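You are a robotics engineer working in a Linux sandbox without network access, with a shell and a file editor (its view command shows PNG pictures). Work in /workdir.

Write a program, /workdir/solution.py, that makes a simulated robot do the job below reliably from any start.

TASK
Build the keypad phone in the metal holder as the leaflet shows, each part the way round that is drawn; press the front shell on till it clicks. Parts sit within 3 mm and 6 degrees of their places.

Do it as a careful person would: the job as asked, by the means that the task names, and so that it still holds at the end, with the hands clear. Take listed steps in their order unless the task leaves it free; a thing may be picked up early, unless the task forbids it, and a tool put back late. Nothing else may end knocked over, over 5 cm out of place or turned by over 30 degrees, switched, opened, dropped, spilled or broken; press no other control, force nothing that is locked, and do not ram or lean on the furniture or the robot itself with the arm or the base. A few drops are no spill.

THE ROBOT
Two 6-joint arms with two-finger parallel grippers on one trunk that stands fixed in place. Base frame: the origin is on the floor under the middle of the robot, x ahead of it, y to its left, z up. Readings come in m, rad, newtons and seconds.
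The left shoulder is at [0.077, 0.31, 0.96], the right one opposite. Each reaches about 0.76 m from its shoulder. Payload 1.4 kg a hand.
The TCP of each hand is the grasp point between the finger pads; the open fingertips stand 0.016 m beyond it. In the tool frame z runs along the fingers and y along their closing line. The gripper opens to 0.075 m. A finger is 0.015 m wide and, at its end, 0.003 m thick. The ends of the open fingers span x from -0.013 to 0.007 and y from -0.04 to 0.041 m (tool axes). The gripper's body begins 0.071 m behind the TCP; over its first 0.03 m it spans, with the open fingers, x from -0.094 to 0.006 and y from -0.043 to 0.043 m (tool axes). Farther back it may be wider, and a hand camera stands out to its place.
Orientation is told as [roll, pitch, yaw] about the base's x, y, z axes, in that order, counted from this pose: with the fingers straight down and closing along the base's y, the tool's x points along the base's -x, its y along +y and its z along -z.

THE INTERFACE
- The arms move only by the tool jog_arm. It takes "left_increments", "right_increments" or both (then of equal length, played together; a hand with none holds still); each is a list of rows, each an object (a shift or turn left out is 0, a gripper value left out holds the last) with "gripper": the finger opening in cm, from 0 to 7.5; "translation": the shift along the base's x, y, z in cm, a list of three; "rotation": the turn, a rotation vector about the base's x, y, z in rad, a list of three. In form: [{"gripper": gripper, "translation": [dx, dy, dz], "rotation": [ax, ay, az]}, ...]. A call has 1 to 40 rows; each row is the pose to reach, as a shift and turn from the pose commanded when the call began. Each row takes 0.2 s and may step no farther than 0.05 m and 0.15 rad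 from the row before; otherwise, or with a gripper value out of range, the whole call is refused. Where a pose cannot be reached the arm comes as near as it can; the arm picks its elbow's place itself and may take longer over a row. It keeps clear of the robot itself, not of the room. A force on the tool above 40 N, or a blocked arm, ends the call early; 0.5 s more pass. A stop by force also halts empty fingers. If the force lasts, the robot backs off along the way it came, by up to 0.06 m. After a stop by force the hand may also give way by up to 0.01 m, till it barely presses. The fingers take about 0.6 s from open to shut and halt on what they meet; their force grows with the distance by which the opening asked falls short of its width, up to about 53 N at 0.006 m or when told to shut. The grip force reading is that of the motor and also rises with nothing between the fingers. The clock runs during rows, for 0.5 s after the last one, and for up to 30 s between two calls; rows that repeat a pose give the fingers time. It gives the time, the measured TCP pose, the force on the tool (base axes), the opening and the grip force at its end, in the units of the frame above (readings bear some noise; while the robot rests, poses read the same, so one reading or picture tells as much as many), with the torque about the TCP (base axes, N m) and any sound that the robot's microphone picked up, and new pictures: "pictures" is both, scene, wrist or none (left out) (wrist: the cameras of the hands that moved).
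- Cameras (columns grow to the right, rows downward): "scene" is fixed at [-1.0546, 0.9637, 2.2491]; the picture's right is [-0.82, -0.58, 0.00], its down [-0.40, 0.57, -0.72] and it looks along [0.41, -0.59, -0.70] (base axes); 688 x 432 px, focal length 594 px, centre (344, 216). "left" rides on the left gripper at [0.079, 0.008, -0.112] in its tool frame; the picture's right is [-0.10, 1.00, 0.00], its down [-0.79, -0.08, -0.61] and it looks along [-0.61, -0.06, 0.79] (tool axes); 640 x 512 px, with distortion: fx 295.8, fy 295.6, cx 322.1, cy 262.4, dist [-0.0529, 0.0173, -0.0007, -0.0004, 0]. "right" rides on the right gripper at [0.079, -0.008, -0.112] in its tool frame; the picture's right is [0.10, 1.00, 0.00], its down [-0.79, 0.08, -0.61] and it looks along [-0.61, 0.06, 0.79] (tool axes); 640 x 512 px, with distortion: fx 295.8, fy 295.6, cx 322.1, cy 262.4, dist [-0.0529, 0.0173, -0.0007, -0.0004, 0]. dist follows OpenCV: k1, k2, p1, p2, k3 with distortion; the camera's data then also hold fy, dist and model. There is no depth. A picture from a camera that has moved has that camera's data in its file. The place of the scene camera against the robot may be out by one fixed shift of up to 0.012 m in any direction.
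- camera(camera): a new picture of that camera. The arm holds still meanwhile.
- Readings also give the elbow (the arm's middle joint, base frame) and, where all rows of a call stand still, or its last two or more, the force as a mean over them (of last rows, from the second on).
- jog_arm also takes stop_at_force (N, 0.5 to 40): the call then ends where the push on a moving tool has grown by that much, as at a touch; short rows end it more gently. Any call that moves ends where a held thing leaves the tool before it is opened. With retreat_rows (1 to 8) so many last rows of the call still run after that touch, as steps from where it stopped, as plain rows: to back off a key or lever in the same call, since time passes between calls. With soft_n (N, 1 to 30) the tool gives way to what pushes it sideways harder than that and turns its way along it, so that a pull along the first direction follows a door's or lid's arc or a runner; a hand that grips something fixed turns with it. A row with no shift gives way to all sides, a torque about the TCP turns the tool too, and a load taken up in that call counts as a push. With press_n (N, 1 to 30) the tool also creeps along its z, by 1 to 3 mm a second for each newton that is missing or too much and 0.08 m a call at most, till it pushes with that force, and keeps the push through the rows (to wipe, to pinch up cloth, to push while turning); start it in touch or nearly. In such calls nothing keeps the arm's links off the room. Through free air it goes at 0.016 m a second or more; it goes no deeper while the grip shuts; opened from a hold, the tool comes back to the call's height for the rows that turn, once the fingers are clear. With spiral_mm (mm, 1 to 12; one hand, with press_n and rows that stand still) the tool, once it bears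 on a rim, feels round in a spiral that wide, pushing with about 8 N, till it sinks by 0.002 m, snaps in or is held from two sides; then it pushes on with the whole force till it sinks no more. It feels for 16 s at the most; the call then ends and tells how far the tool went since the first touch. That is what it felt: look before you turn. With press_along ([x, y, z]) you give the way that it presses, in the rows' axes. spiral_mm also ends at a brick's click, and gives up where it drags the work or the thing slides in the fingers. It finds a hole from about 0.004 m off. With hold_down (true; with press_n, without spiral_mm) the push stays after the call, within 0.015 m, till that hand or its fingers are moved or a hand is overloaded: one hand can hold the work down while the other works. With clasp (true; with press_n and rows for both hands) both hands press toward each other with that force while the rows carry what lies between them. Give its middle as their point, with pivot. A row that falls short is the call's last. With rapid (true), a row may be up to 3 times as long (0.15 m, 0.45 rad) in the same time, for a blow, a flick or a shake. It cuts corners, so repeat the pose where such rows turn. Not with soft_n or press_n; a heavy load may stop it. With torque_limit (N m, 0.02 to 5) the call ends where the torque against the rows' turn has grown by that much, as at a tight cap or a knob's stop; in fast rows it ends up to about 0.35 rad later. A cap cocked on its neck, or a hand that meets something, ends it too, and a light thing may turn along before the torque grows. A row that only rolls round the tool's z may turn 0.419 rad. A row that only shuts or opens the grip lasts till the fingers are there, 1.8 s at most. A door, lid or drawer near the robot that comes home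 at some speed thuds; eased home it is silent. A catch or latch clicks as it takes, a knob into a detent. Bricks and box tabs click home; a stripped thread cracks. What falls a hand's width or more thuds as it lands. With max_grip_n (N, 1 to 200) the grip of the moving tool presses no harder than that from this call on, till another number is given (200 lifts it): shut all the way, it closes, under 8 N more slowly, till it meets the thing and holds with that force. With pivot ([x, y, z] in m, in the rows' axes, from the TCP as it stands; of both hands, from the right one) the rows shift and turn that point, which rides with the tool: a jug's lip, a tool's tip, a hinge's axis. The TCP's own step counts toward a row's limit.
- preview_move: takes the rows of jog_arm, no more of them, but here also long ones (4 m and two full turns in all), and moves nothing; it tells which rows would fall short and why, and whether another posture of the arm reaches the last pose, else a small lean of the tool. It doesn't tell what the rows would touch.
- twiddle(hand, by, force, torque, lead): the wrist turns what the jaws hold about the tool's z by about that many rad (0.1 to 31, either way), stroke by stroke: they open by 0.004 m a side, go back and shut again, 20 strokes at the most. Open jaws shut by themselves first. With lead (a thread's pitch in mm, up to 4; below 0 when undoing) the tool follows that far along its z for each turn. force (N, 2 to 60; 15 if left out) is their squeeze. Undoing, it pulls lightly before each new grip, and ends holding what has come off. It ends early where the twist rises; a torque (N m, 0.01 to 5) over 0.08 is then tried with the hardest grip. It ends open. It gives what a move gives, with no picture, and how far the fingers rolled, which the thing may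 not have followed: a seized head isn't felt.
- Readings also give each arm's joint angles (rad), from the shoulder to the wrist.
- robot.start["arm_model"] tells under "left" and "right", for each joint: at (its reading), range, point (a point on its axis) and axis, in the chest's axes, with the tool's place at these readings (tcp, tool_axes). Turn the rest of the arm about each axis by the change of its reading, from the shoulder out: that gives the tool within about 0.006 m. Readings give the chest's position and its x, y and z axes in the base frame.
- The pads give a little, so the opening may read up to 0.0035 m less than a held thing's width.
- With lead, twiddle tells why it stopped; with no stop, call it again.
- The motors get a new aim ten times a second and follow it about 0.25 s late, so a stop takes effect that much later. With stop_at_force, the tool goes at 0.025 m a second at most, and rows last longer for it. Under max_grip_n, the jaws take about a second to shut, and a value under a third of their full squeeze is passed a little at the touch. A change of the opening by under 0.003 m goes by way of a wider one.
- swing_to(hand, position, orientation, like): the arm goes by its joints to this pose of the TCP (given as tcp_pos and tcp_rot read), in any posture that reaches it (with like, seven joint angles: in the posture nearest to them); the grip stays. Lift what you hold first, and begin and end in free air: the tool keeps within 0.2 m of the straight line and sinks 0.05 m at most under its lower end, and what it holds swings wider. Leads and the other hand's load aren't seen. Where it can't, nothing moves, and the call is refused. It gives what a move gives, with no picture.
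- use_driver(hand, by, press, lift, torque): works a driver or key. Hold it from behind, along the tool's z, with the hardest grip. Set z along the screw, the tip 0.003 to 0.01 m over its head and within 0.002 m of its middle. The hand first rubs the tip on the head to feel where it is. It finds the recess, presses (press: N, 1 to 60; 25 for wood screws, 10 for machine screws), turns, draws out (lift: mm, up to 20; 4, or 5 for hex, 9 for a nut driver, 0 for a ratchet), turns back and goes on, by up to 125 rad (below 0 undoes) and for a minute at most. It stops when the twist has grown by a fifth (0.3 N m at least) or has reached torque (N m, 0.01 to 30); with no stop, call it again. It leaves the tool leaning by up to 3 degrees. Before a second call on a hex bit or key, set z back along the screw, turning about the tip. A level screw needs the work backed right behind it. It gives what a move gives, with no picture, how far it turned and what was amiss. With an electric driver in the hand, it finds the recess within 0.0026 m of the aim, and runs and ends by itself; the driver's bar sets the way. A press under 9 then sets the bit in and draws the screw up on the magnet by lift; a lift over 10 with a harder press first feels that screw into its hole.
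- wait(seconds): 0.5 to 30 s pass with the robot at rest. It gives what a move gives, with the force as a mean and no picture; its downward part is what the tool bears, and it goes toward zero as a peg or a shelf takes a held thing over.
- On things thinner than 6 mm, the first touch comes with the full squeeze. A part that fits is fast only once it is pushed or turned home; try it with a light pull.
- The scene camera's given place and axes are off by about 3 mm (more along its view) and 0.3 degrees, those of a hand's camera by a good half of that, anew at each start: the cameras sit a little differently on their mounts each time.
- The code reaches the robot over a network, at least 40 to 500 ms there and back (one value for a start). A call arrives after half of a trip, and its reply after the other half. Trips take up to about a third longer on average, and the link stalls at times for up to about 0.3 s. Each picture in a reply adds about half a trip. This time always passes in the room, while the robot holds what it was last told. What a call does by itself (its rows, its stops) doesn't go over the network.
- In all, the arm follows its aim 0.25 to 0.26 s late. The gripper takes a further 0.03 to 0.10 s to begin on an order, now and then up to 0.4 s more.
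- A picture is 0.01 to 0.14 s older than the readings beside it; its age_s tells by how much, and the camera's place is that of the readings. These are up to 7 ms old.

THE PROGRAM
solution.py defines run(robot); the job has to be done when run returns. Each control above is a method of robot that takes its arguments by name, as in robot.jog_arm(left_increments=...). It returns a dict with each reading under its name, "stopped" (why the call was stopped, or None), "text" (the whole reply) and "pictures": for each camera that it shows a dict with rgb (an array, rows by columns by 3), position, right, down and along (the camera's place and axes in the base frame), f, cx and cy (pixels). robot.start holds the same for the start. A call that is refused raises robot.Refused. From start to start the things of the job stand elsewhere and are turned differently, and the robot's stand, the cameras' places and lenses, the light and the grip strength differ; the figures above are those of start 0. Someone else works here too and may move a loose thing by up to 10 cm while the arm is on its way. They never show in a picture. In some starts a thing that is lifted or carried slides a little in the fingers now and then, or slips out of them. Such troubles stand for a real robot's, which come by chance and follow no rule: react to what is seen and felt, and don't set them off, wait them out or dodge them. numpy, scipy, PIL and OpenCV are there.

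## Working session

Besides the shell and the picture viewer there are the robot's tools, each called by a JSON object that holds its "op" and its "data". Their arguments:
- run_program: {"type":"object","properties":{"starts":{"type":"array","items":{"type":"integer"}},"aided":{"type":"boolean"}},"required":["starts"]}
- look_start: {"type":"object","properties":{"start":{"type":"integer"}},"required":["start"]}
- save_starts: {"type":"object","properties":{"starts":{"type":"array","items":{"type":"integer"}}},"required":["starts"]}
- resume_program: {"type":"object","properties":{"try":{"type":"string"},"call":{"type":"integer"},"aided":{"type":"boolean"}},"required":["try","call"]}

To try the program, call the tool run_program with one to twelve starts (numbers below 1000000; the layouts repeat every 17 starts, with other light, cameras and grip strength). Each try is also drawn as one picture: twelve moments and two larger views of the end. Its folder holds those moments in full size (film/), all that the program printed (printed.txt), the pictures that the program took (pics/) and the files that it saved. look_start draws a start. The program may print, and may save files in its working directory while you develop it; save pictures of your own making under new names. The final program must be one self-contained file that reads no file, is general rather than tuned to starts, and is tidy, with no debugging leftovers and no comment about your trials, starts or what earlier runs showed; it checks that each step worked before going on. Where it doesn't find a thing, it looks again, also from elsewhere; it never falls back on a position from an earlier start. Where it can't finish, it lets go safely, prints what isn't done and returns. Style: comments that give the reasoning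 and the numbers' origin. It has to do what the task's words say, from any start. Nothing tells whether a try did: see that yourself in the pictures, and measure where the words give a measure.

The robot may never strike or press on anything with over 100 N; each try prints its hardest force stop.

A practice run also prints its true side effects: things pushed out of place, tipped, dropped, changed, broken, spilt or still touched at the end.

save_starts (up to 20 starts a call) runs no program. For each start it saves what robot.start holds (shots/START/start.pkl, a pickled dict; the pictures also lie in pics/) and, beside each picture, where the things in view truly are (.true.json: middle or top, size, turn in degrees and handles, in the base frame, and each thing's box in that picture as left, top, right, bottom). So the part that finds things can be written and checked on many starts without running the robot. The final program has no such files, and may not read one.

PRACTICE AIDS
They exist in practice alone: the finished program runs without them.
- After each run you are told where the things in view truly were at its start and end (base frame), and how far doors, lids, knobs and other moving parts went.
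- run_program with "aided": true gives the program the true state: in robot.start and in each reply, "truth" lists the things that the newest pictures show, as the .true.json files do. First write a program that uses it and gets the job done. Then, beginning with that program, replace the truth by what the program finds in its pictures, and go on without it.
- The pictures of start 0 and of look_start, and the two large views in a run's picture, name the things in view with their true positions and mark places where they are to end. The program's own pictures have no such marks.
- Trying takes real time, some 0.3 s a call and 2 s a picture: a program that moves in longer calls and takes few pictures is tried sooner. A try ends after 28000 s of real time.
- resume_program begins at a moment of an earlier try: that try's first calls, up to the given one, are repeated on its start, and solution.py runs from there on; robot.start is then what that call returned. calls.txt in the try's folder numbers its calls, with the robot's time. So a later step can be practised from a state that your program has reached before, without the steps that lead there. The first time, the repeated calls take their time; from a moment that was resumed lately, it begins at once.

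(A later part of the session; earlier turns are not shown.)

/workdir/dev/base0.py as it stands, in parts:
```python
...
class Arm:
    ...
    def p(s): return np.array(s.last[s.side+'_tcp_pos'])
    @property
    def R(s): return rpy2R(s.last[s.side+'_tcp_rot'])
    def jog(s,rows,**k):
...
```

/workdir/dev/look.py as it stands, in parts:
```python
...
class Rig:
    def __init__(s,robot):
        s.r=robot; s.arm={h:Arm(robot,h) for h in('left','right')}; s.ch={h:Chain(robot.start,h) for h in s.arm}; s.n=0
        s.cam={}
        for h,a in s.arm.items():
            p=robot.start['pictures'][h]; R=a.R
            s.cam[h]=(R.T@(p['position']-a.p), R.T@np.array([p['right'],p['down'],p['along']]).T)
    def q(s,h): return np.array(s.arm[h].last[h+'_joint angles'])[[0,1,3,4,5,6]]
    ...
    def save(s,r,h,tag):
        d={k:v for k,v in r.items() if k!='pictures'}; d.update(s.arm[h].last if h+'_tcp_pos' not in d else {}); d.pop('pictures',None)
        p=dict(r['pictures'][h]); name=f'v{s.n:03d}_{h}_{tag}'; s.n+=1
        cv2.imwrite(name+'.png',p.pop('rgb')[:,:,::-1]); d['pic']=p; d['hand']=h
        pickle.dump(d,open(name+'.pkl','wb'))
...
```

View /tmp/a.png

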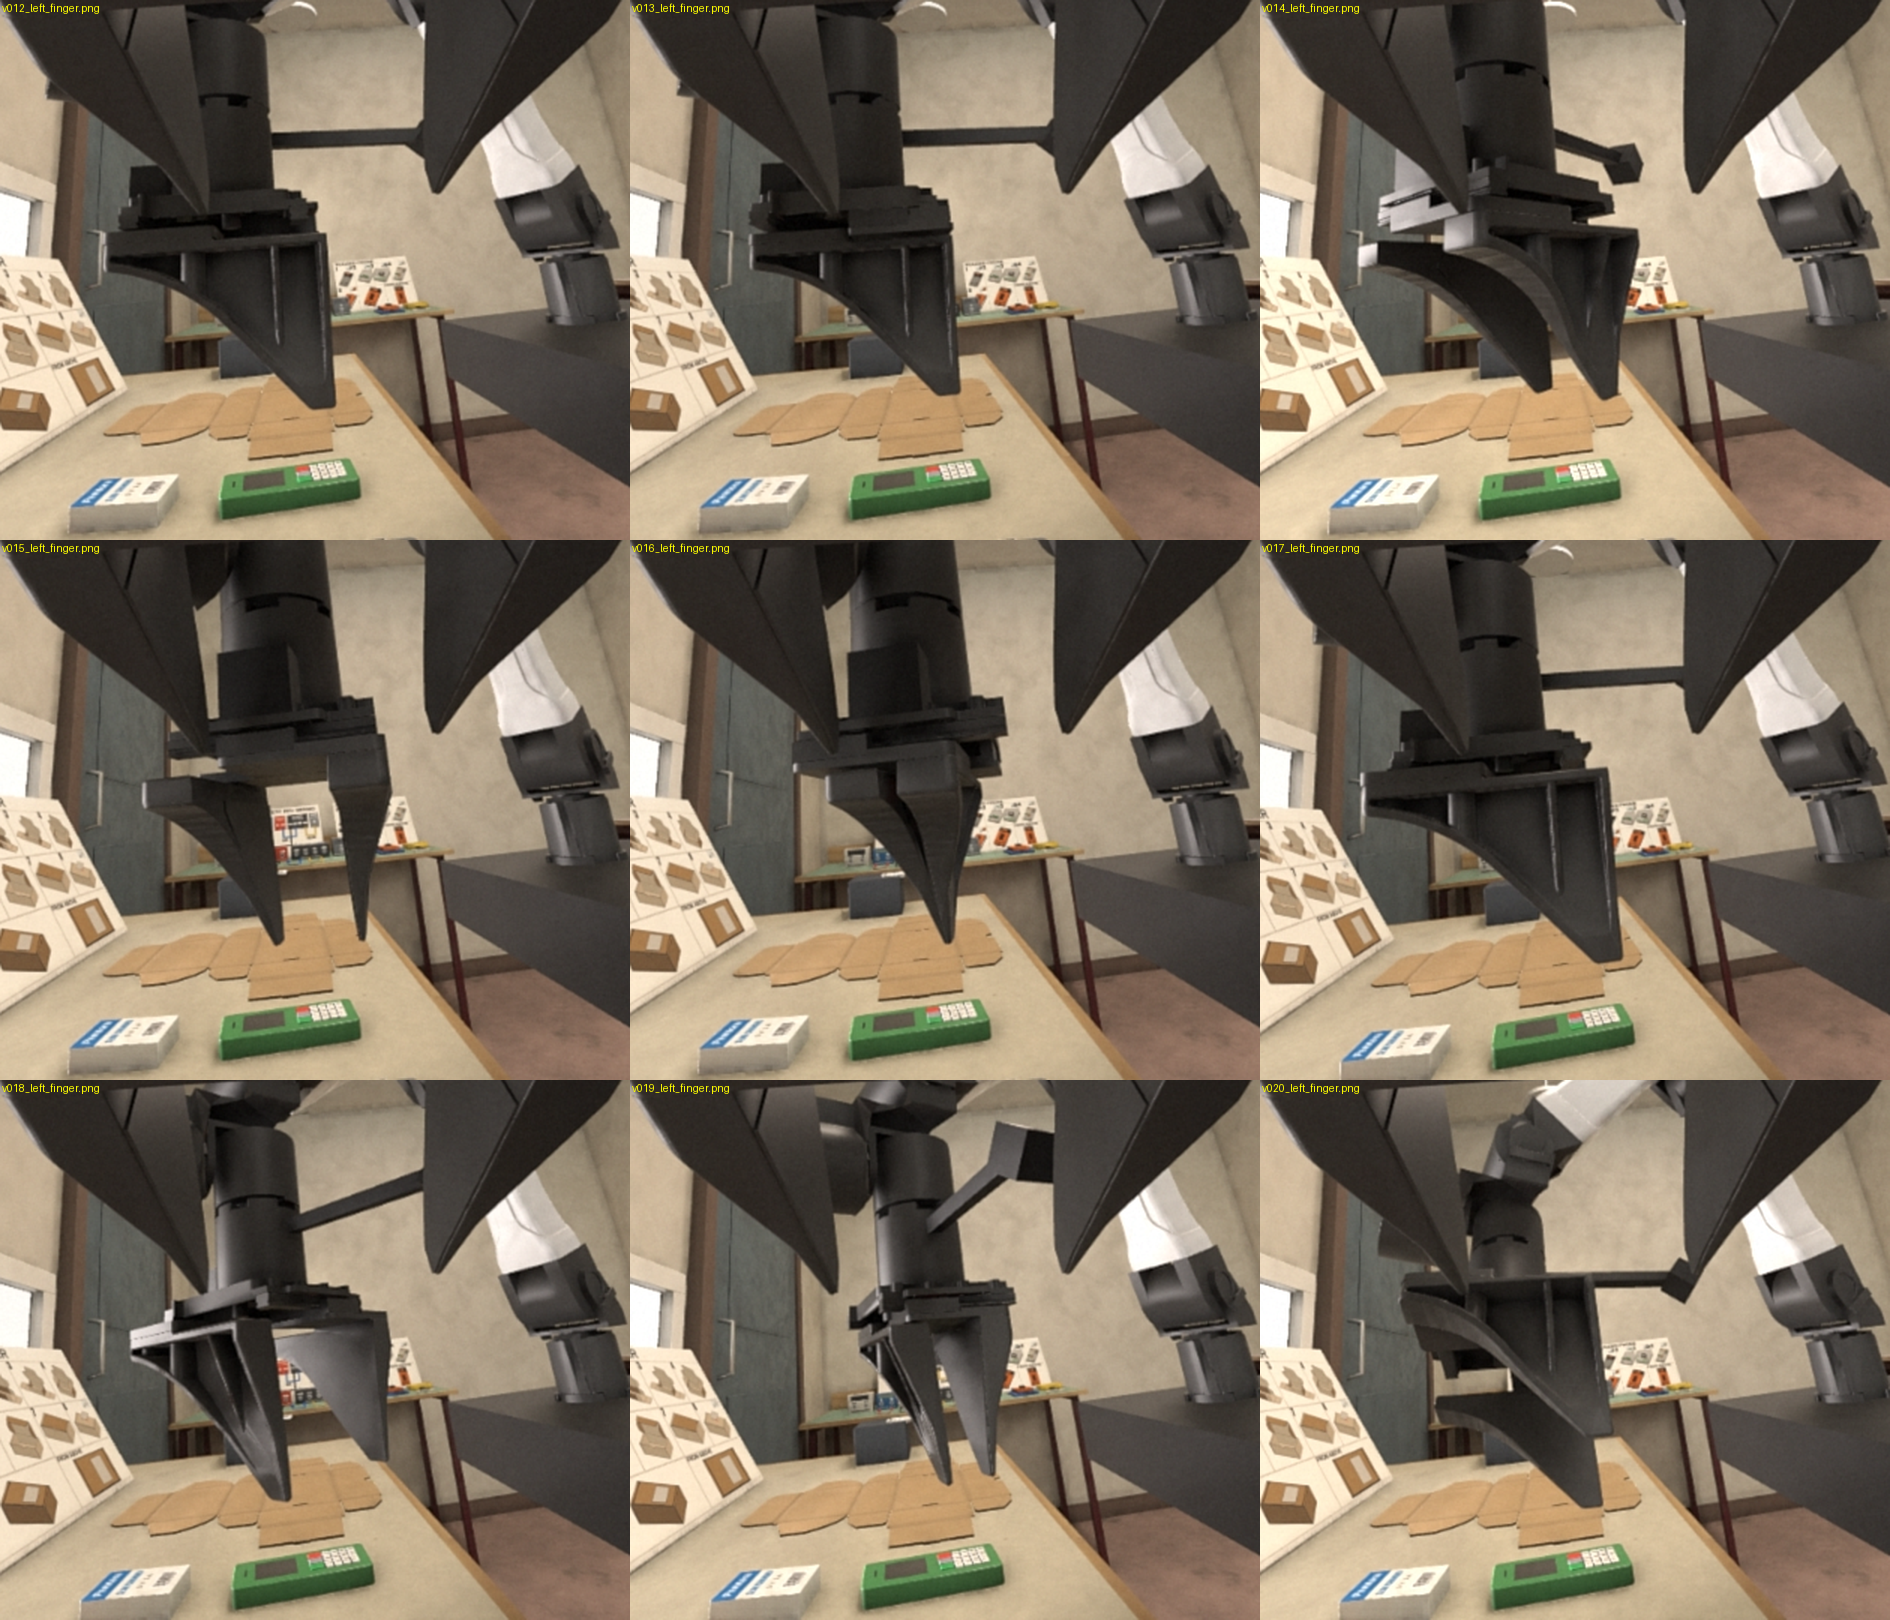

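```bash
cd /workdir; cat > dev/util.py <<'EOF'
import numpy as np, cv2, pickle, glob, math
from scipy.spatial.transform import Rotation as Rot
np.set_printoptions(precision=2,suppress=True,linewidth=170)
def load(run,n):
    f=glob.glob(f'/workdir/runs/{run}*/v{n:03d}_*.pkl')[0]
    d=pickle.load(open(f,'rb')); d['pic']['rgb']=cv2.imread(f[:-4]+'.png')[:,:,::-1].copy(); d['name']=f.split('/')[-1][:-4]
    return d
def camT(p):
    T=np.eye(4); T[:3,:3]=Rot.from_matrix(np.array([p['right'],p['down'],p['along']]).T).as_matrix(); T[:3,3]=np.array(p['position'])*1000; return T
K=np.array([[295.8,0,322.1],[0,295.6,262.4],[0,0,1]]); D=np.array([-0.0529,0.0173,-0.0007,-0.0004,0])
def proj(Tco,P):
    X=P@Tco[:3,:3].T+Tco[:3,3]; x=X[...,0]/X[...,2]; y=X[...,1]/X[...,2]; r=x*x+y*y; k=1+D[0]*r+D[1]*r*r
    return np.stack([K[0,0]*(x*k+2*D[2]*x*y+D[3]*(r+2*x*x))+K[0,2],K[1,1]*(y*k+D[2]*(r+2*y*y)+2*D[3]*x*y)+K[1,2]],-1)
def pose(x,y,z,yaw=0):
    T=np.eye(4); T[:3,:3]=Rot.from_euler('z',yaw,degrees=True).as_matrix(); T[:3,3]=x,y,z; return T
inv=np.linalg.inv
def rect(rgb,Tco,z,xr,yr,s,grid=5):
    xs=np.arange(xr[0],xr[1],1/s); ys=np.arange(yr[1],yr[0],-1/s); X,Y=np.meshgrid(xs,ys)
    uv=proj(Tco,np.stack([X,Y,0*X+z],-1)).astype(np.float32)
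    im=cv2.remap(rgb,uv[...,0],uv[...,1],cv2.INTER_CUBIC)
    return drawgrid(im,xr,yr,s,grid) if grid else im
def drawgrid(im,xr,yr,s,grid):
    im=np.ascontiguousarray(im)
    for x in range(int(math.ceil(xr[0]/grid))*grid,int(xr[1])+1,grid):
        u=int(round((x-xr[0])*s))
        for y in range(int(math.ceil(yr[0]/grid))*grid,int(yr[1])+1,grid):
            v=int(round((yr[1]-y)*s)); cv2.circle(im,(u,v),1,(0,255,255),-1)
        if x%(2*grid)==0: cv2.putText(im,str(x),(u-8,12),0,0.4,(0,255,255))
    for y in range(int(math.ceil(yr[0]/grid))*grid,int(yr[1])+1,grid):
        if y%(2*grid)==0: cv2.putText(im,str(y),(0,int((yr[1]-y)*s)+4),0,0.4,(0,255,255))
    return im
def save(f,im): cv2.imwrite(f,np.ascontiguousarray(im[:,:,::-1]))
def tile(ims,c):
    h=max(i.shape[0] for i in ims); w=max(i.shape[1] for i in ims); r=(len(ims)+c-1)//c
    M=np.zeros((h*r,w*c,3),np.uint8)
    for k,i in enumerate(ims): M[(k//c)*h:(k//c)*h+i.shape[0],(k%c)*w:(k%c)*w+i.shape[1]]=i
    return M
EOF
cat > /tmp/a.py <<'EOF'
import sys; sys.path.insert(0,'/workdir/dev')
from util import *
ims=[]
for n in (21,23,18,22):
    d=load('005',n); T=inv(camT(d['pic']))@pose(370,40,750,-90)
    ims.append(rect(d['pic']['rgb'],T,0,(-65,65),(-110,110),3.6,10))
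save('/tmp/a.png',tile(ims,4))
print(d['truth'][:2] if isinstance(d['truth'],list) else d['truth'])
EOF
python3 /tmp/a.py
```

```text
[{'name': 'rear shell', 'centre': [0.323, 0.138, 0.758], 'size': [0.052, 0.122, 0.012], 'yaw': 109.0, 'tilt': 0, 'foot_top_z': [0.752, 0.764]}, {'name': 'small battery', 'centre': [0.313, 0.219, 0.755], 'size': [0.036, 0.052, 0.007], 'yaw': 96.0, 'tilt': 0, 'foot_top_z': [0.752, 0.759]}]
```

View /tmp/a.png

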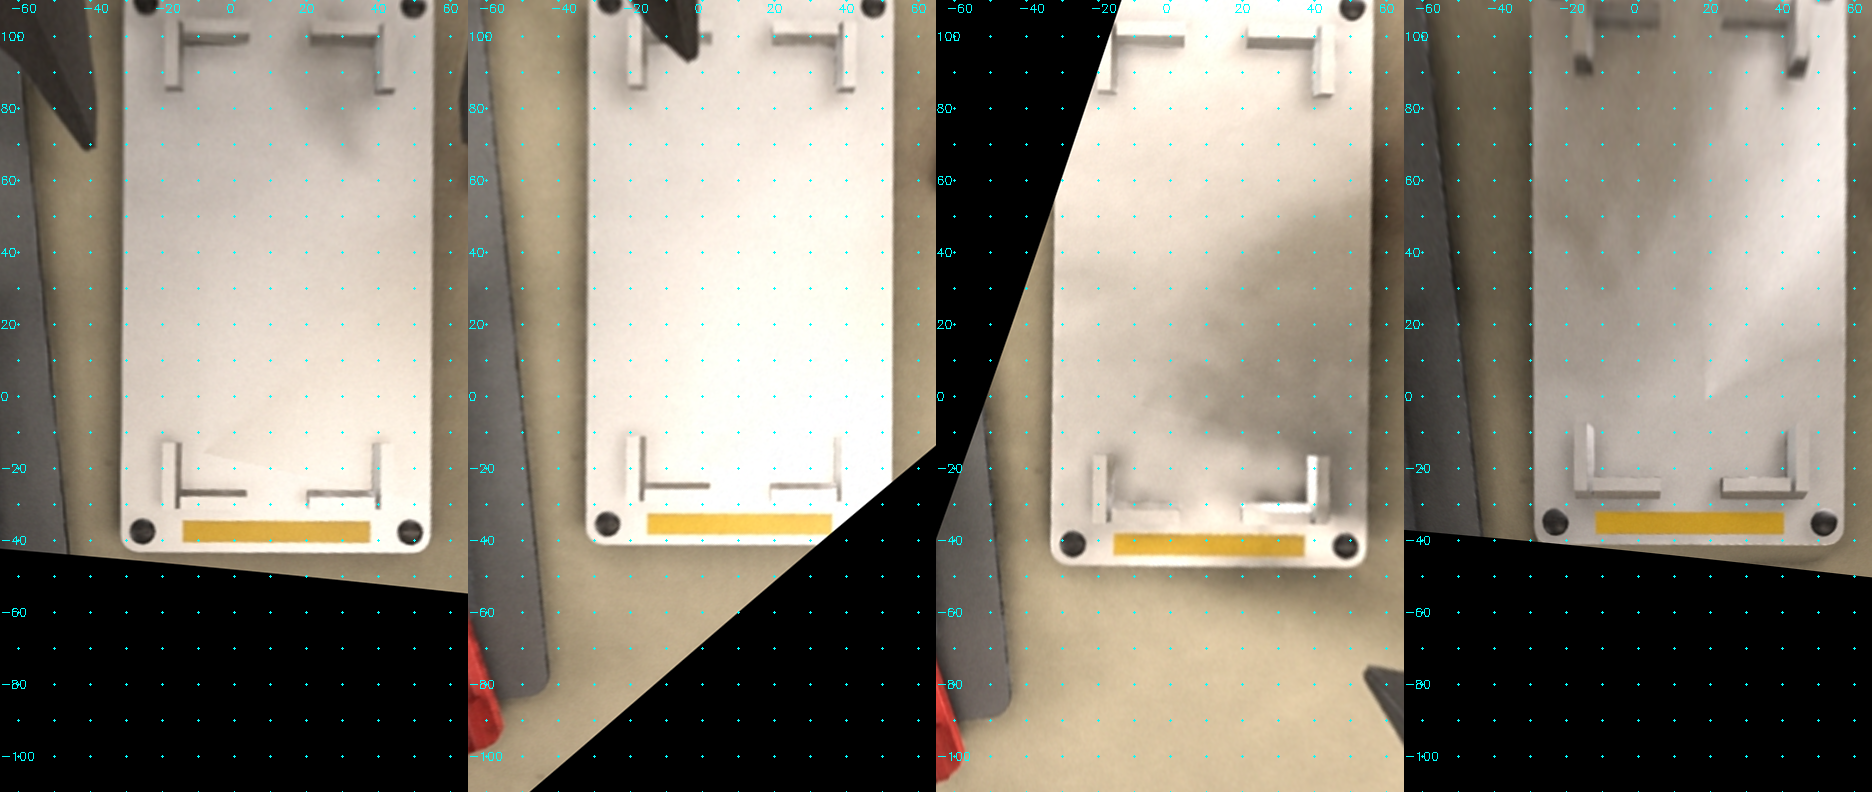

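```bash
cd /workdir; cat > /tmp/a.py <<'EOF'
import sys; sys.path.insert(0,'/workdir/dev')
from util import *
ims=[]
for n,p in ((2,(323,138,753.5,109)),(6,(323,138,753.5,109)),(47,(334,-84,753,-90)),(64,(476,-74,757,70))):
    d=load('005',n); T=inv(camT(d['pic']))@pose(*p)
    ims.append(rect(d['pic']['rgb'],T,0,(-36,36),(-72,72),6.5,5))
A=tile(ims,4); ims=[]
for n,p in ((25,(313,219,759,96)),(51,(313,-179,757,90)),(60,(468,-180,760,-90)),(29,(393,227,759,6))):
    d=load('005',n); T=inv(camT(d['pic']))@pose(*p)
    ims.append(rect(d['pic']['rgb'],T,0,(-36,36),(-36,36),6.5,5))
save('/tmp/a.png',np.vstack([A,tile(ims,4)]))
EOF
python3 /tmp/a.py
```

```text
(no output)
```

View /tmp/a.png

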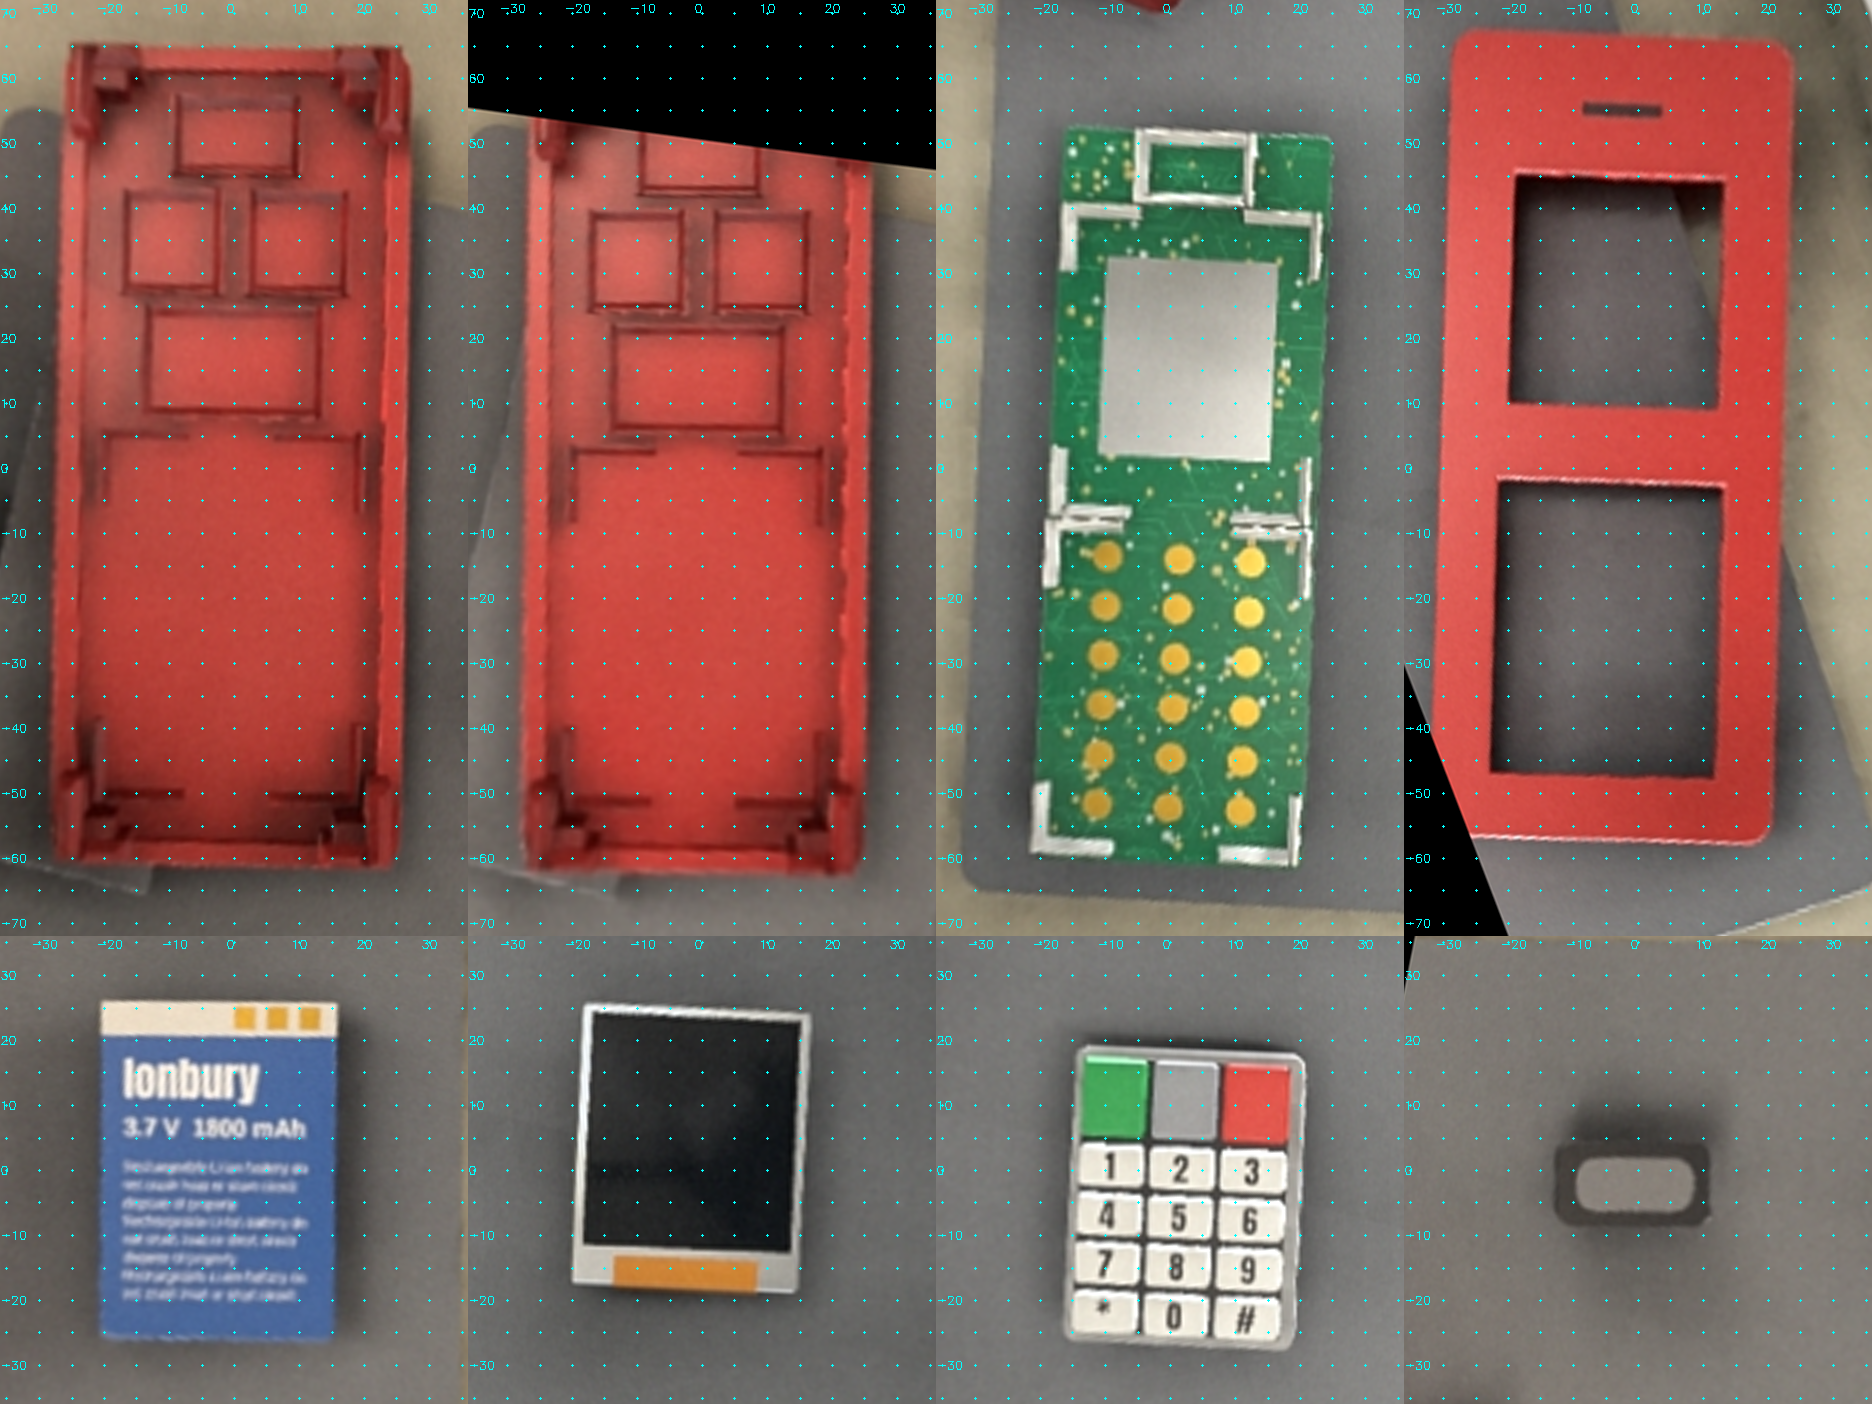

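```bash
cd /workdir; cat > dev/eng0.py <<'EOF'
# offline calibration engine
import sys; sys.path.insert(0,'/workdir/dev')
from util import *
CUE=dict(red=(1,-1,0),green=(-1,1,0),blue=(-1,0,1),yellow=(.5,.5,-1),light=(1/3,1/3,1/3),dark=(-1/3,-1/3,-1/3),grey=(-1,-.5,1.5),mat=(-1,-.6,.8),floor=(2,0,0))
def box(x,y,w,h,r=0):
    if r<=0: return np.array([(x-w/2,y-h/2),(x+w/2,y-h/2),(x+w/2,y+h/2),(x-w/2,y+h/2)])
    P=[]
    for k,(sx,sy) in enumerate(((1,-1),(1,1),(-1,1),(-1,-1))):
        for a in np.linspace(0,np.pi/2,5)+(k-1)*np.pi/2:
            P.append((x+sx*(w/2-r)+r*np.cos(a),y+sy*(h/2-r)+r*np.sin(a)))
    return np.array(P)
def disc(x,y,r,n=16):
    a=np.arange(n)*2*np.pi/n; r=r/np.cos(np.pi/n); return np.c_[x+r*np.cos(a),y+r*np.sin(a)]
class Model:
    def __init__(s,counts=None,step=2.0):
        s.rows=[]; s.solids=[]; s.counts=[]; s.given=counts; s.step=step; s.tag=[]
    def edge(s,a,b,out,cue,kind,tag=''):
        # kind 0 flat; 1 top edge that is a silhouette when the side faces away; 2 bottom edge when the side faces us
        a=np.array(a,float);b=np.array(b,float); L=np.linalg.norm(b-a)
        n=s.given[len(s.counts)] if s.given is not None else (0 if L<0.3 else max(1,int(round((L-1.0)/s.step))))
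        s.counts.append(n); m=min(0.7,L/2)
        for t in (m+(L-2*m)*(np.arange(n)+.5)/max(n,1))/max(L,1e-9):
            s.rows.append(np.r_[a+(b-a)*t,(b-a)/L,out,CUE[cue],kind]); s.tag.append(tag)
    def loop(s,poly,z,cue,kind=0,hole=False,tag='',only=None):
        for i,(a,b) in enumerate(zip(poly,np.roll(poly,-1,0))):
            if only is not None and i not in only: continue
            d=(b-a)/max(1e-9,np.linalg.norm(b-a)); o=np.array([d[1],-d[0],0])*(-1 if hole else 1)
            s.edge([*a,z],[*b,z],o,cue,kind,tag)
    def solid(s,poly,z0,z1):
        A=[(0,0,1),(0,0,-1)]; b=[z1,-z0]
        for p,q in zip(poly,np.roll(poly,-1,0)):
            d=q-p; L=np.linalg.norm(d)
            if L>1e-6: n=np.array([d[1],-d[0],0])/L; A.append(n); b.append(n[:2]@p)
        s.solids.append((np.array(A,float),np.array(b,float)))
    def block(s,poly,z0,z1,cue,tag='',bottom=True):
        s.loop(poly,z1,cue,1,tag=tag+'T')
        if bottom: s.loop(poly,z0,cue,2,tag=tag+'B')
        s.solid(poly,z0,z1)
    def done(s):
        R=np.array(s.rows); s.P,s.T,s.O,s.W,s.kind=R[:,:3],R[:,3:6],R[:,6:9],R[:,9:12],R[:,12]; s.tag=np.array(s.tag); return s
def hidden(solids,c,P,grow):
    h=np.zeros(len(P),bool)
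    for A,b in solids:
        n=(b+grow-A@c)[None]; d=(P-c)@A.T
        with np.errstate(divide='ignore',invalid='ignore'): t=n/d
        tin=np.where(d<0,t,0).max(1); tout=np.where(d>0,t,1).min(1)
        h|=(tin<np.minimum(tout,1))
    return h
def visible(m,Tco):
    c=inv(Tco)[:3,3]; v=c-m.P; v/=np.linalg.norm(v,axis=1)[:,None]; f=(v*m.O).sum(1)
    ok=np.where(m.kind==1,f<0.0,np.where(m.kind==2,f>0.0,True))&(v[:,2]>0.2)
    X=m.P@Tco[:3,:3].T+Tco[:3,3]
    ok&=(X[:,2]>30)&(np.abs(X[:,0])<1.25*X[:,2])&(np.abs(X[:,1])<1.05*X[:,2])
    uv=proj(Tco,m.P); ok&=(uv[:,0]>6)&(uv[:,0]<633)&(uv[:,1]>6)&(uv[:,1]<505)
    ok&=~hidden(m.solids,c,m.P,-0.25)
    return ok
def sample(img,uv):
    sh=uv.shape[:-1]; u=uv.reshape(sh[0],-1,2).astype(np.float32)
    return cv2.remap(img,u[...,0],u[...,1],cv2.INTER_LINEAR,borderMode=cv2.BORDER_REPLICATE).reshape(*sh,-1)
def normals(m,Tco,idx):
    uv=proj(Tco,m.P[idx]); t=proj(Tco,m.P[idx]+0.1*m.T[idx])-uv; t/=np.linalg.norm(t,axis=1)[:,None]
    n=np.c_[t[:,1],-t[:,0]]; o=proj(Tco,m.P[idx]+0.1*m.O[idx])-uv
    return uv,t,n*np.sign((n*o).sum(1))[:,None]
def match(img,m,Tco,idx,reach):
    uv,t,n=normals(m,Tco,idx)
    s=np.arange(-reach-2.5,reach+2.6,0.5)
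    pr=sample(img,uv[:,None,None]+s[None,:,None,None]*n[:,None,None]+np.array([-1,0,1.])[None,None,:,None]*t[:,None,None]).mean(2)
    f=(np.log(pr+20)*m.W[idx][:,None]).sum(2)
    g=f[:,3:-7]-f[:,7:-3]; sc=s[5:-5]
    k=(np.minimum(g,0.5+0.2*g)*np.exp(-0.5*(sc/(reach*0.9))**2)).argmax(1); i=np.arange(len(k)); strength=g[i,k]
    w=pr[i[:,None],k[:,None]+np.arange(11)]   # +-2.5 px
    c=w[:,1:3].mean(1)-w[:,8:10].mean(1); h=(w*c[:,None]).sum(2); d=h[:,:-2]-h[:,2:]   # at -2..2
    j=d[:,2:7].argmax(1)+2; a,b,e=d[i,j-1],d[i,j],d[i,j+1]
    off=sc[k]+0.5*(j-4)+0.5*np.clip(0.5*(a-e)/np.minimum(a-2*b+e,-1e-6),-1,1)
    good=(strength>0.07)&(b>=a)&(b>=e)
    return idx[good],(uv+n*off[:,None])[good],n[good],np.minimum(1,strength[good]/0.25)
def shift_search(img,items,R=25,rots=(-3,-1.5,0,1.5,3)):
    L=cv2.GaussianBlur(np.log(img+20),(0,0),1.2); G=np.dstack([cv2.Sobel(L,cv2.CV_32F,1,0)/8,cv2.Sobel(L,cv2.CV_32F,0,1)/8])
    U=[];N=[];W=[]
    for m,T,idx in items:
        uv,t,n=normals(m,T,idx); U.append(uv);N.append(n);W.append(m.W[idx])
    U=np.vstack(U);N=np.vstack(N);W=np.vstack(W); st=max(1,len(U)//300); U,N,W=U[::st],N[::st],W[::st]
    sh=np.stack(np.meshgrid(np.arange(-R,R+1,1.5),np.arange(-R,R+1,1.5)),-1).reshape(-1,2); best=(-1e9,)
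    c=U.mean(0)
    for r in rots:
        a=np.radians(r); Ur=(U-c)@np.array([[np.cos(a),np.sin(a)],[-np.sin(a),np.cos(a)]])+c
        q=Ur[:,None]+sh[None]
        g=-(sample(np.ascontiguousarray(G[...,:3]),q)*W[:,None]).sum(2)*N[:,:1]-(sample(np.ascontiguousarray(G[...,3:]),q)*W[:,None]).sum(2)*N[:,1:]
        sc=np.tanh(g/0.06).mean(0); k=sc.argmax()
        if sc[k]>best[0]: best=(sc[k],U,Ur+sh[k])
    ray=lambda u:(lambda x:x/np.linalg.norm(x,axis=1)[:,None])(np.c_[cv2.undistortPoints(u[:,None].astype(float),K,D)[:,0],np.ones(len(u))])
    return Rot.align_vectors(ray(best[2]),ray(best[1]))[0].as_matrix(),best[0]
def delta(v):
    T=np.eye(4); T[:3,:3]=Rot.from_rotvec(v[3:]).as_matrix(); T[:3,3]=v[:3]; return T
def undelta(T): return np.r_[T[:3,3],Rot.from_matrix(T[:3,:3]).as_rotvec()]

DIMS=dict(
 holder=dict(w=86,h=156,sx=37,sy=72,sr=3.3,sz=0.3,yw=52,yh=6,yy=-72,t=10),
 rear=dict(w=52,h=122,rim=4),
 front=dict(w=52,h=122,t=13,aw=32.5,ah=35.5,ay=23,bw=34.5,bh=45,by=-29,sy=51,sw=12,sh=2),
 board=dict(w=41,h=111,t=1.6,pw=26,ph=30,py=21,dx=11,dy=7.5,d0=-10,dr=2.3),
 battery=dict(w=36,h=52,t=7,sy=21,px=9,pd=5,pw=3,ph=3.4,py=23.5),
 display=dict(w=35,h=43,t=5,sw=32,sh=35,sy=2.8,ow=22,oy=-16.7),
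 keypad=dict(w=36,h=46,t=4,kz=8,kw=10,kx=11,kh=5.8,ky=7.5,k0=-18.7,gh=11.5,gy=15),
 speaker=dict(w=24,h=13,t=7,a=18,b=8),
 camera=dict(w=12,t=7,a=7),
 motor=dict(r=6,t=7,a=3.5),
 torch=dict(w=16,h=8,t=7,x=4,a=5,b=5),
 earpiece=dict(w=14,h=7,t=5,a=9,b=2.4),
 matL=dict(w=170,h=270,t=4),matR=dict(w=170,h=290,t=4))
def build(name,d,counts=None):
    m=Model(counts,step=6 if name.startswith('mat') else 2.0); g=type('D',(),d)
    if name=='holder':
        m.block(box(0,0,g.w,g.h,5),-g.t,0,'grey','plate',bottom=False)
        for sx in(-1,1):
            for sy in(-1,1): m.loop(disc(sx*g.sx,sy*g.sy,g.sr,12),g.sz,'dark',tag='screw')
        m.loop(box(0,g.yy,g.yw,g.yh),0,'yellow',tag='strip')
    elif name.startswith('mat'): m.block(box(0,0,g.w,g.h,6),0,g.t,'mat',bottom=False)
    elif name=='rear':
        for z,kind in((g.rim,1),(0,2)):
            for sg in(-1,1):
                k=0 if kind==2 else 1
                m.edge((sg*g.w/2,-56+10*k,z),(sg*g.w/2,56-10*k,z),(sg,0,0),'red',kind,'TB'[kind-1])
                m.edge((-21+8*k,sg*g.h/2,z),(21-8*k,sg*g.h/2,z),(0,sg,0),'red',kind,'TB'[kind-1])
        for sx in(-1,1):
            for sy in(-1,1): m.solid(box(sx*20,sy*54,9,11),4,12)
    elif name=='front':
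        m.block(box(0,0,g.w,g.h,4),0,g.t,'red')
        m.loop(box(0,g.ay,g.aw,g.ah),g.t,'red',1,hole=True,tag='win'); m.loop(box(0,g.by,g.bw,g.bh),g.t,'red',1,hole=True,tag='win')
        m.loop(box(0,g.sy,g.sw,g.sh),g.t,'red',hole=True,tag='slot')
    elif name=='board':
        for z,kind in((g.t,1),(0,2)):
            for sg in(-1,1):
                for y0,y1 in((-42,-17),(8,31)): m.edge((sg*g.w/2,y0,z),(sg*g.w/2,y1,z),(sg,0,0),'green',kind,'side')
                m.edge((sg*11,g.h/2,z),(sg*19,g.h/2,z),(0,1,0),'green',kind,'end')
            m.edge((-7,-g.h/2,z),(7,-g.h/2,z),(0,-1,0),'green',kind,'end')
        m.loop(box(0,g.py,g.pw,g.ph),g.t,'green',hole=True,tag='shield')
        for i in(-1,0,1):
            for j in range(6): m.loop(disc(i*g.dx,g.d0-j*g.dy,g.dr,8),g.t,'red',tag='dot')
        m.solid(box(0,0,g.w,g.h),0,g.t)
    elif name=='battery':
        P=box(0,(g.sy-g.h/2)/2,g.w,g.sy+g.h/2); m.loop(P,g.t,'blue',1,only=(0,1,3),tag='T'); m.loop(P,g.t,'blue',0,only=(2,),tag='strip'); m.loop(box(0,0,g.w,g.h),0,'blue',2,tag='B')
        m.loop(box(0,(g.sy+g.h/2)/2,g.w,g.h/2-g.sy),g.t,'light',only=(1,2,3),tag='white')
        for i in(-1,0,1): m.loop(box(g.px+i*g.pd,g.py,g.pw,g.ph),g.t,'yellow',tag='pad')
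        m.solid(box(0,0,g.w,g.h),0,g.t)
    elif name=='display':
        m.loop(box(0,g.sy,g.sw,g.sh),g.t,'dark',tag='screen'); m.loop(box(0,(g.oy-g.h/2)/2,g.ow,g.oy+g.h/2),g.t,'yellow',tag='flex')
        m.block(box(0,0,g.w,g.h),0,g.t,'light',bottom=False)
    elif name=='keypad':
        m.block(box(0,0,g.w,g.h,2),0,g.t,'light',bottom=False)
        for i in(-1,0,1):
            for j in range(4): m.loop(box(i*g.kx,g.k0+j*g.ky,g.kw,g.kh),g.kz,'light',1,tag='key')
        m.loop(box(-g.kx,g.gy,g.kw,g.gh),g.kz,'green',1,tag='g'); m.loop(box(g.kx,g.gy,g.kw,g.gh),g.kz,'red',1,tag='r')
    elif name=='speaker':
        m.block(box(0,0,g.w,g.h,2.5),0,g.t,'dark'); m.loop(box(0,0,g.a,g.b,g.b/2-0.2),g.t,'light',tag='mark')
    elif name=='camera':
        m.block(box(0,0,g.w,g.w,0.8),0,g.t,'yellow'); m.loop(box(0,0,g.a,g.a),g.t,'yellow',hole=True,tag='mark')
    elif name=='motor':
        m.block(disc(0,0,g.r),0,g.t,'light',bottom=False); m.loop(disc(0,0,g.a,12),g.t,'blue',tag='mark')
    elif name=='torch':
        m.block(box(0,0,g.w,g.h,0.8),0,g.t,'light')
        for i in(-1,1): m.loop(box(i*g.x,0,g.a,g.b),g.t,'yellow',tag='mark')
    elif name=='earpiece':
        m.block(box(0,0,g.w,g.h,1.2),0,g.t,'yellow'); m.loop(box(0,0,g.a,g.b),g.t,'yellow',hole=True,tag='mark')
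    return m.done()
def hull(P):
    from scipy.spatial import ConvexHull
    e=np.unique(np.round(ConvexHull(P).equations,6),axis=0); return e[:,:3],-e[:,3]
def fingers(w):
    S=[]
    for sg in(-1,1):
        S.append(hull(np.array([(x,sg*(w/2+y),z) for x,y,z in[(7,0,16),(-5,0,16),(7,3,16),(-5,3,16),(7,0,-71),(7,24,-71),(-72,0,-71),(-72,24,-71)]])))
    S.append(hull(np.array([(x,y,z) for x in(8,-100) for y in(-62,62) for z in(-62,-110)])))
    return S
def toolT(d,h=None):
    h=h or d['hand']; T=np.eye(4); T[:3,:3]=Rot.from_euler('xyz',d[h+'_tcp_rot']).as_matrix()@np.diag([-1.,1,-1]); T[:3,3]=np.array(d[h+'_tcp_pos'])*1000; return T
EOF
cat > dev/ba.py <<'EOF'
from eng0 import *
import scipy.sparse as sp, scipy.sparse.linalg as spl
def ba(views,objs,dims,free_dims,free_obj,iters,reach,verbose=True):
    """views: dicts with T (world<-cam), T0 reading, img, Ttc; objs: name->T world<-obj; free_obj: name->sigma(6)"""
    names=list(objs); obj0={k:v.copy() for k,v in objs.items()}
    for it in range(iters):
        M={k:build(k,dims[k]) for k in names}
        dP={}
        for k,p in free_dims:
            d=dict(dims[k]); d[p]+=0.01; dP[k,p]=(build(k,d,M[k].counts).P-M[k].P)/0.01
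        nv=len(views); n=6*nv+6*len(names)+len(free_dims); H=np.zeros((n,n)); b=np.zeros(n); stats={}
        for vi,v in enumerate(views):
            Tcw=inv(v['T']); v['n']=0; v['res']=[]; v['m']=[]
            for oi,k in enumerate(names):
                m=M[k]; Tco=Tcw@objs[k]
                if np.linalg.norm(Tco[:3,3])>(450 if k.startswith('mat') else 330): continue
                idx=vis_all(v,k,M,objs)
                if len(idx)<4: continue
                idx,u,nn,w=match(v['img'],m,Tco,idx,reach)
                if len(idx)<3: continue
                P=m.P[idx]; f=lambda T,P=P:(proj(T,P)*nn).sum(1); f0=f(Tco); r=(u*nn).sum(1)-f0
                cols=[];J=[]
                for j in range(6):
                    e=np.zeros(6); e[j]=1e-4
                    J.append((f(inv(v['T']@delta(e))@objs[k])-f0)/1e-4); cols.append(6*vi+j)
                    J.append((f(Tco@delta(e))-f0)/1e-4); cols.append(6*nv+6*oi+j)
                for di,(kk,p) in enumerate(free_dims):
                    if kk==k: J.append((f(Tco,P+0.01*dP[kk,p][idx])-f0)/0.01); cols.append(6*nv+6*len(names)+di)
                J=np.array(J).T; c=max(0.35,reach/4); ww=w/(1+(r/c)**2)**1.5/0.5**2
                H[np.ix_(cols,cols)]+=J.T@(J*ww[:,None]); b[cols]+=J.T@(ww*r)
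                v['n']+=len(r); v['res']+=list(r); v['m'].append((k,idx,u,r))
                for t in set(m.tag[idx]): stats.setdefault((k,t),[]).extend(r[m.tag[idx]==t])
            e=undelta(inv(v['T'])@v['T0']); s=1/np.array([10,10,10,.06,.06,.06])**2; i=6*vi+np.arange(6); H[i,i]+=s; b[i]+=s*e
        for oi,k in enumerate(names):
            s=1/np.array(free_obj[k])**2; i=6*nv+6*oi+np.arange(6); H[i,i]+=s; b[i]+=s*undelta(inv(objs[k])@obj0[k])
        i=np.arange(6*nv+6*len(names),n); H[i,i]+=1
        x=np.linalg.solve(H,b); C=np.linalg.inv(H)
        for vi,v in enumerate(views): v['T']=v['T']@delta(x[6*vi:6*vi+6]); v['sd']=np.sqrt(np.diag(C)[6*vi:6*vi+6])
        for oi,k in enumerate(names): objs[k]=objs[k]@delta(x[6*nv+6*oi:6*nv+6*oi+6])
        for di,(k,p) in enumerate(free_dims): dims[k][p]+=x[6*nv+6*len(names)+di]
        if verbose: print(it,'median res',np.median(np.abs(np.concatenate([v['res'] for v in views]))).round(3),flush=True)
    return stats
def vis_all(v,k,M,objs):
    m=M[k]; Tco=inv(v['T'])@objs[k]; idx=np.flatnonzero(visible(m,Tco))
    if not len(idx): return idx
    X=m.P[idx]@Tco[:3,:3].T+Tco[:3,3]; Ttc=v['Ttc']
    idx=idx[~hidden(fingers(v['w']),Ttc[:3,3],X@Ttc[:3,:3].T+Ttc[:3,3],2)]
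    for o in objs:
        if o!=k and len(idx) and not o.startswith('mat'):
            T=inv(objs[o])@objs[k]; S=M[o].solids if o!='rear' else M[o].solids+[hull(np.array([(x,y,z) for x in(-26,26) for y in(-61,61) for z in(0,4)]))]
            idx=idx[~hidden(S,(inv(objs[o])@v['T'])[:3,3],m.P[idx]@T[:3,:3].T+T[:3,3],0.5 if o!='holder' else -0.5)]
    return idx
def mkview(d):
    T=camT(d['pic']); return dict(T=T.copy(),T0=T,img=d['pic']['rgb'].astype(np.float32),Ttc=inv(toolT(d))@T,w=d[d['hand']+'_grip_width']*1000,d=d,name=d['name'])
def coarse(v,objs,dims):
    M={k:build(k,dims[k]) for k in objs}; items=[]
    for k in objs:
        Tco=inv(v['T'])@objs[k]
        if np.linalg.norm(Tco[:3,3])<300:
            idx=vis_all(v,k,M,objs)
            if len(idx): items.append((M[k],Tco,idx))
    R,sc=shift_search(v['img'],items); v['T'][:3,:3]=v['T'][:3,:3]@R.T; return sc
def draw(v,s=2):
    im=cv2.resize(v['d']['pic']['rgb'],None,fx=s,fy=s,interpolation=cv2.INTER_CUBIC)
    for k,idx,u,r in v['m']:
        for p,e in zip(u,r): cv2.circle(im,tuple(np.round((p+.5)*s-.5).astype(int)),1,(0,255,0) if abs(e)<.5 else (255,0,255),-1)
    return im
EOF
cat > /tmp/a.py <<'EOF'
import sys; sys.path.insert(0,'/workdir/dev')
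from ba import *
import copy
objs=dict(holder=pose(406,28,750,-90),rear=pose(323,138,752,109),front=pose(476,-74,744,70),board=pose(334,-84,752,-90),battery=pose(313,219,752,96),display=pose(313,-179,752,90),keypad=pose(468,-180,752,-90),speaker=pose(393,227,752,6),camera=pose(447,233,752,-84),motor=pose(502,238,752,-84),torch=pose(471,150,752,6),earpiece=pose(388,-179,752,-90),matL=pose(407,183,740,-84),matR=pose(413,-135,740,-90))
dims=copy.deepcopy(DIMS)
dims['matL'].update(w=170,h=270); dims['matR'].update(w=170,h=290)
views=[mkview(load('005',n)) for n in range(66)]
print([round(float(coarse(v,objs,dims)),2) for v in views])
fo={k:[.3,.3,.01,1e-4,1e-4,.005] for k in objs}; fo['holder']=[5,5,.01,1e-4,1e-4,.05]
ba(views,objs,dims,[],fo,3,6); ba(views,objs,dims,[],fo,3,3)
pickle.dump((views,objs,dims),open('/tmp/ba1.pkl','wb'))
save('/tmp/a.png',tile([draw(views[i],1) for i in (3,6,21,29,36,44,51,60,64)],3))
print([(i,v['n'],np.median(np.abs(v['res'])).round(2).item()) for i,v in enumerate(views)])
EOF
time python3 /tmp/a.py
```

```text
[0.66, 0.71, 0.72, 0.74, 0.67, 0.54, 0.6, 0.59, 0.69, 0.7, 0.77, 0.72, 0.74, 0.72, 0.69, 0.47, 0.63, 0.67, 0.42, 0.57, 0.68, 0.57, 0.65, 0.64, 0.66, 0.59, 0.48, 0.74, 0.51, 0.65, 0.47, 0.76, 0.65, 0.68, 0.55, 0.77, 0.56, 0.75, 0.8, 0.66, 0.55, 0.62, 0.44, 0.56, 0.66, 0.43, 0.44, 0.65, 0.58, 0.5, 0.52, 0.7, 0.41, 0.72, 0.54, 0.44, 0.61, 0.37, 0.6, 0.5, 0.75, 0.5, 0.53, 0.51, 0.61, 0.6]
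0 median res 1.475
1 median res 0.536
2 median res 0.358
0 median res 0.302
1 median res 0.271
2 median res 0.256
[(0, 474, 0.35), (1, 415, 0.1), (2, 380, 0.13), (3, 420, 0.21), (4, 739, 0.26), (5, 820, 0.22), (6, 556, 0.24), (7, 633, 0.29), (8, 465, 0.27), (9, 460, 0.15), (10, 485, 0.18), (11, 448, 0.17), (12, 337, 0.21), (13, 389, 0.27), (14, 653, 0.26), (15, 763, 0.2), (16, 462, 0.26), (17, 478, 0.15), (18, 633, 0.16), (19, 750, 0.28), (20, 844, 0.24), (21, 836, 0.29), (22, 808, 0.3), (23, 790, 0.16), (24, 688, 0.22), (25, 558, 0.3), (26, 552, 0.26), (27, 436, 0.32), (28, 458, 0.27), (29, 338, 0.31), (30, 329, 0.31), (31, 600, 0.38), (32, 229, 0.25), (33, 210, 0.34), (34, 217, 0.37), (35, 519, 0.39), (36, 157, 0.22), (37, 104, 0.19), (38, 327, 0.38), (39, 109, 0.2), (40, 295, 0.5), (41, 224, 0.34), (42, 325, 0.52), (43, 257, 0.31), (44, 779, 0.28), (45, 924, 0.31), (46, 582, 0.27), (47, 693, 0.27), (48, 807, 0.24), (49, 857, 0.27), (50, 631, 0.26), (51, 709, 0.22), (52, 293, 0.6), (53, 543, 0.28), (54, 575, 0.3), (55, 660, 0.2), (56, 703, 0.17), (57, 293, 0.6), (58, 357, 0.19), (59, 568, 0.32), (60, 778, 0.25), (61, 226, 0.27), (62, 370, 0.37), (63, 448, 0.28), (64, 505, 0.19), (65, 468, 0.2)]
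real	0m24.246s
user	0m24.152s
sys	0m1.832s
```

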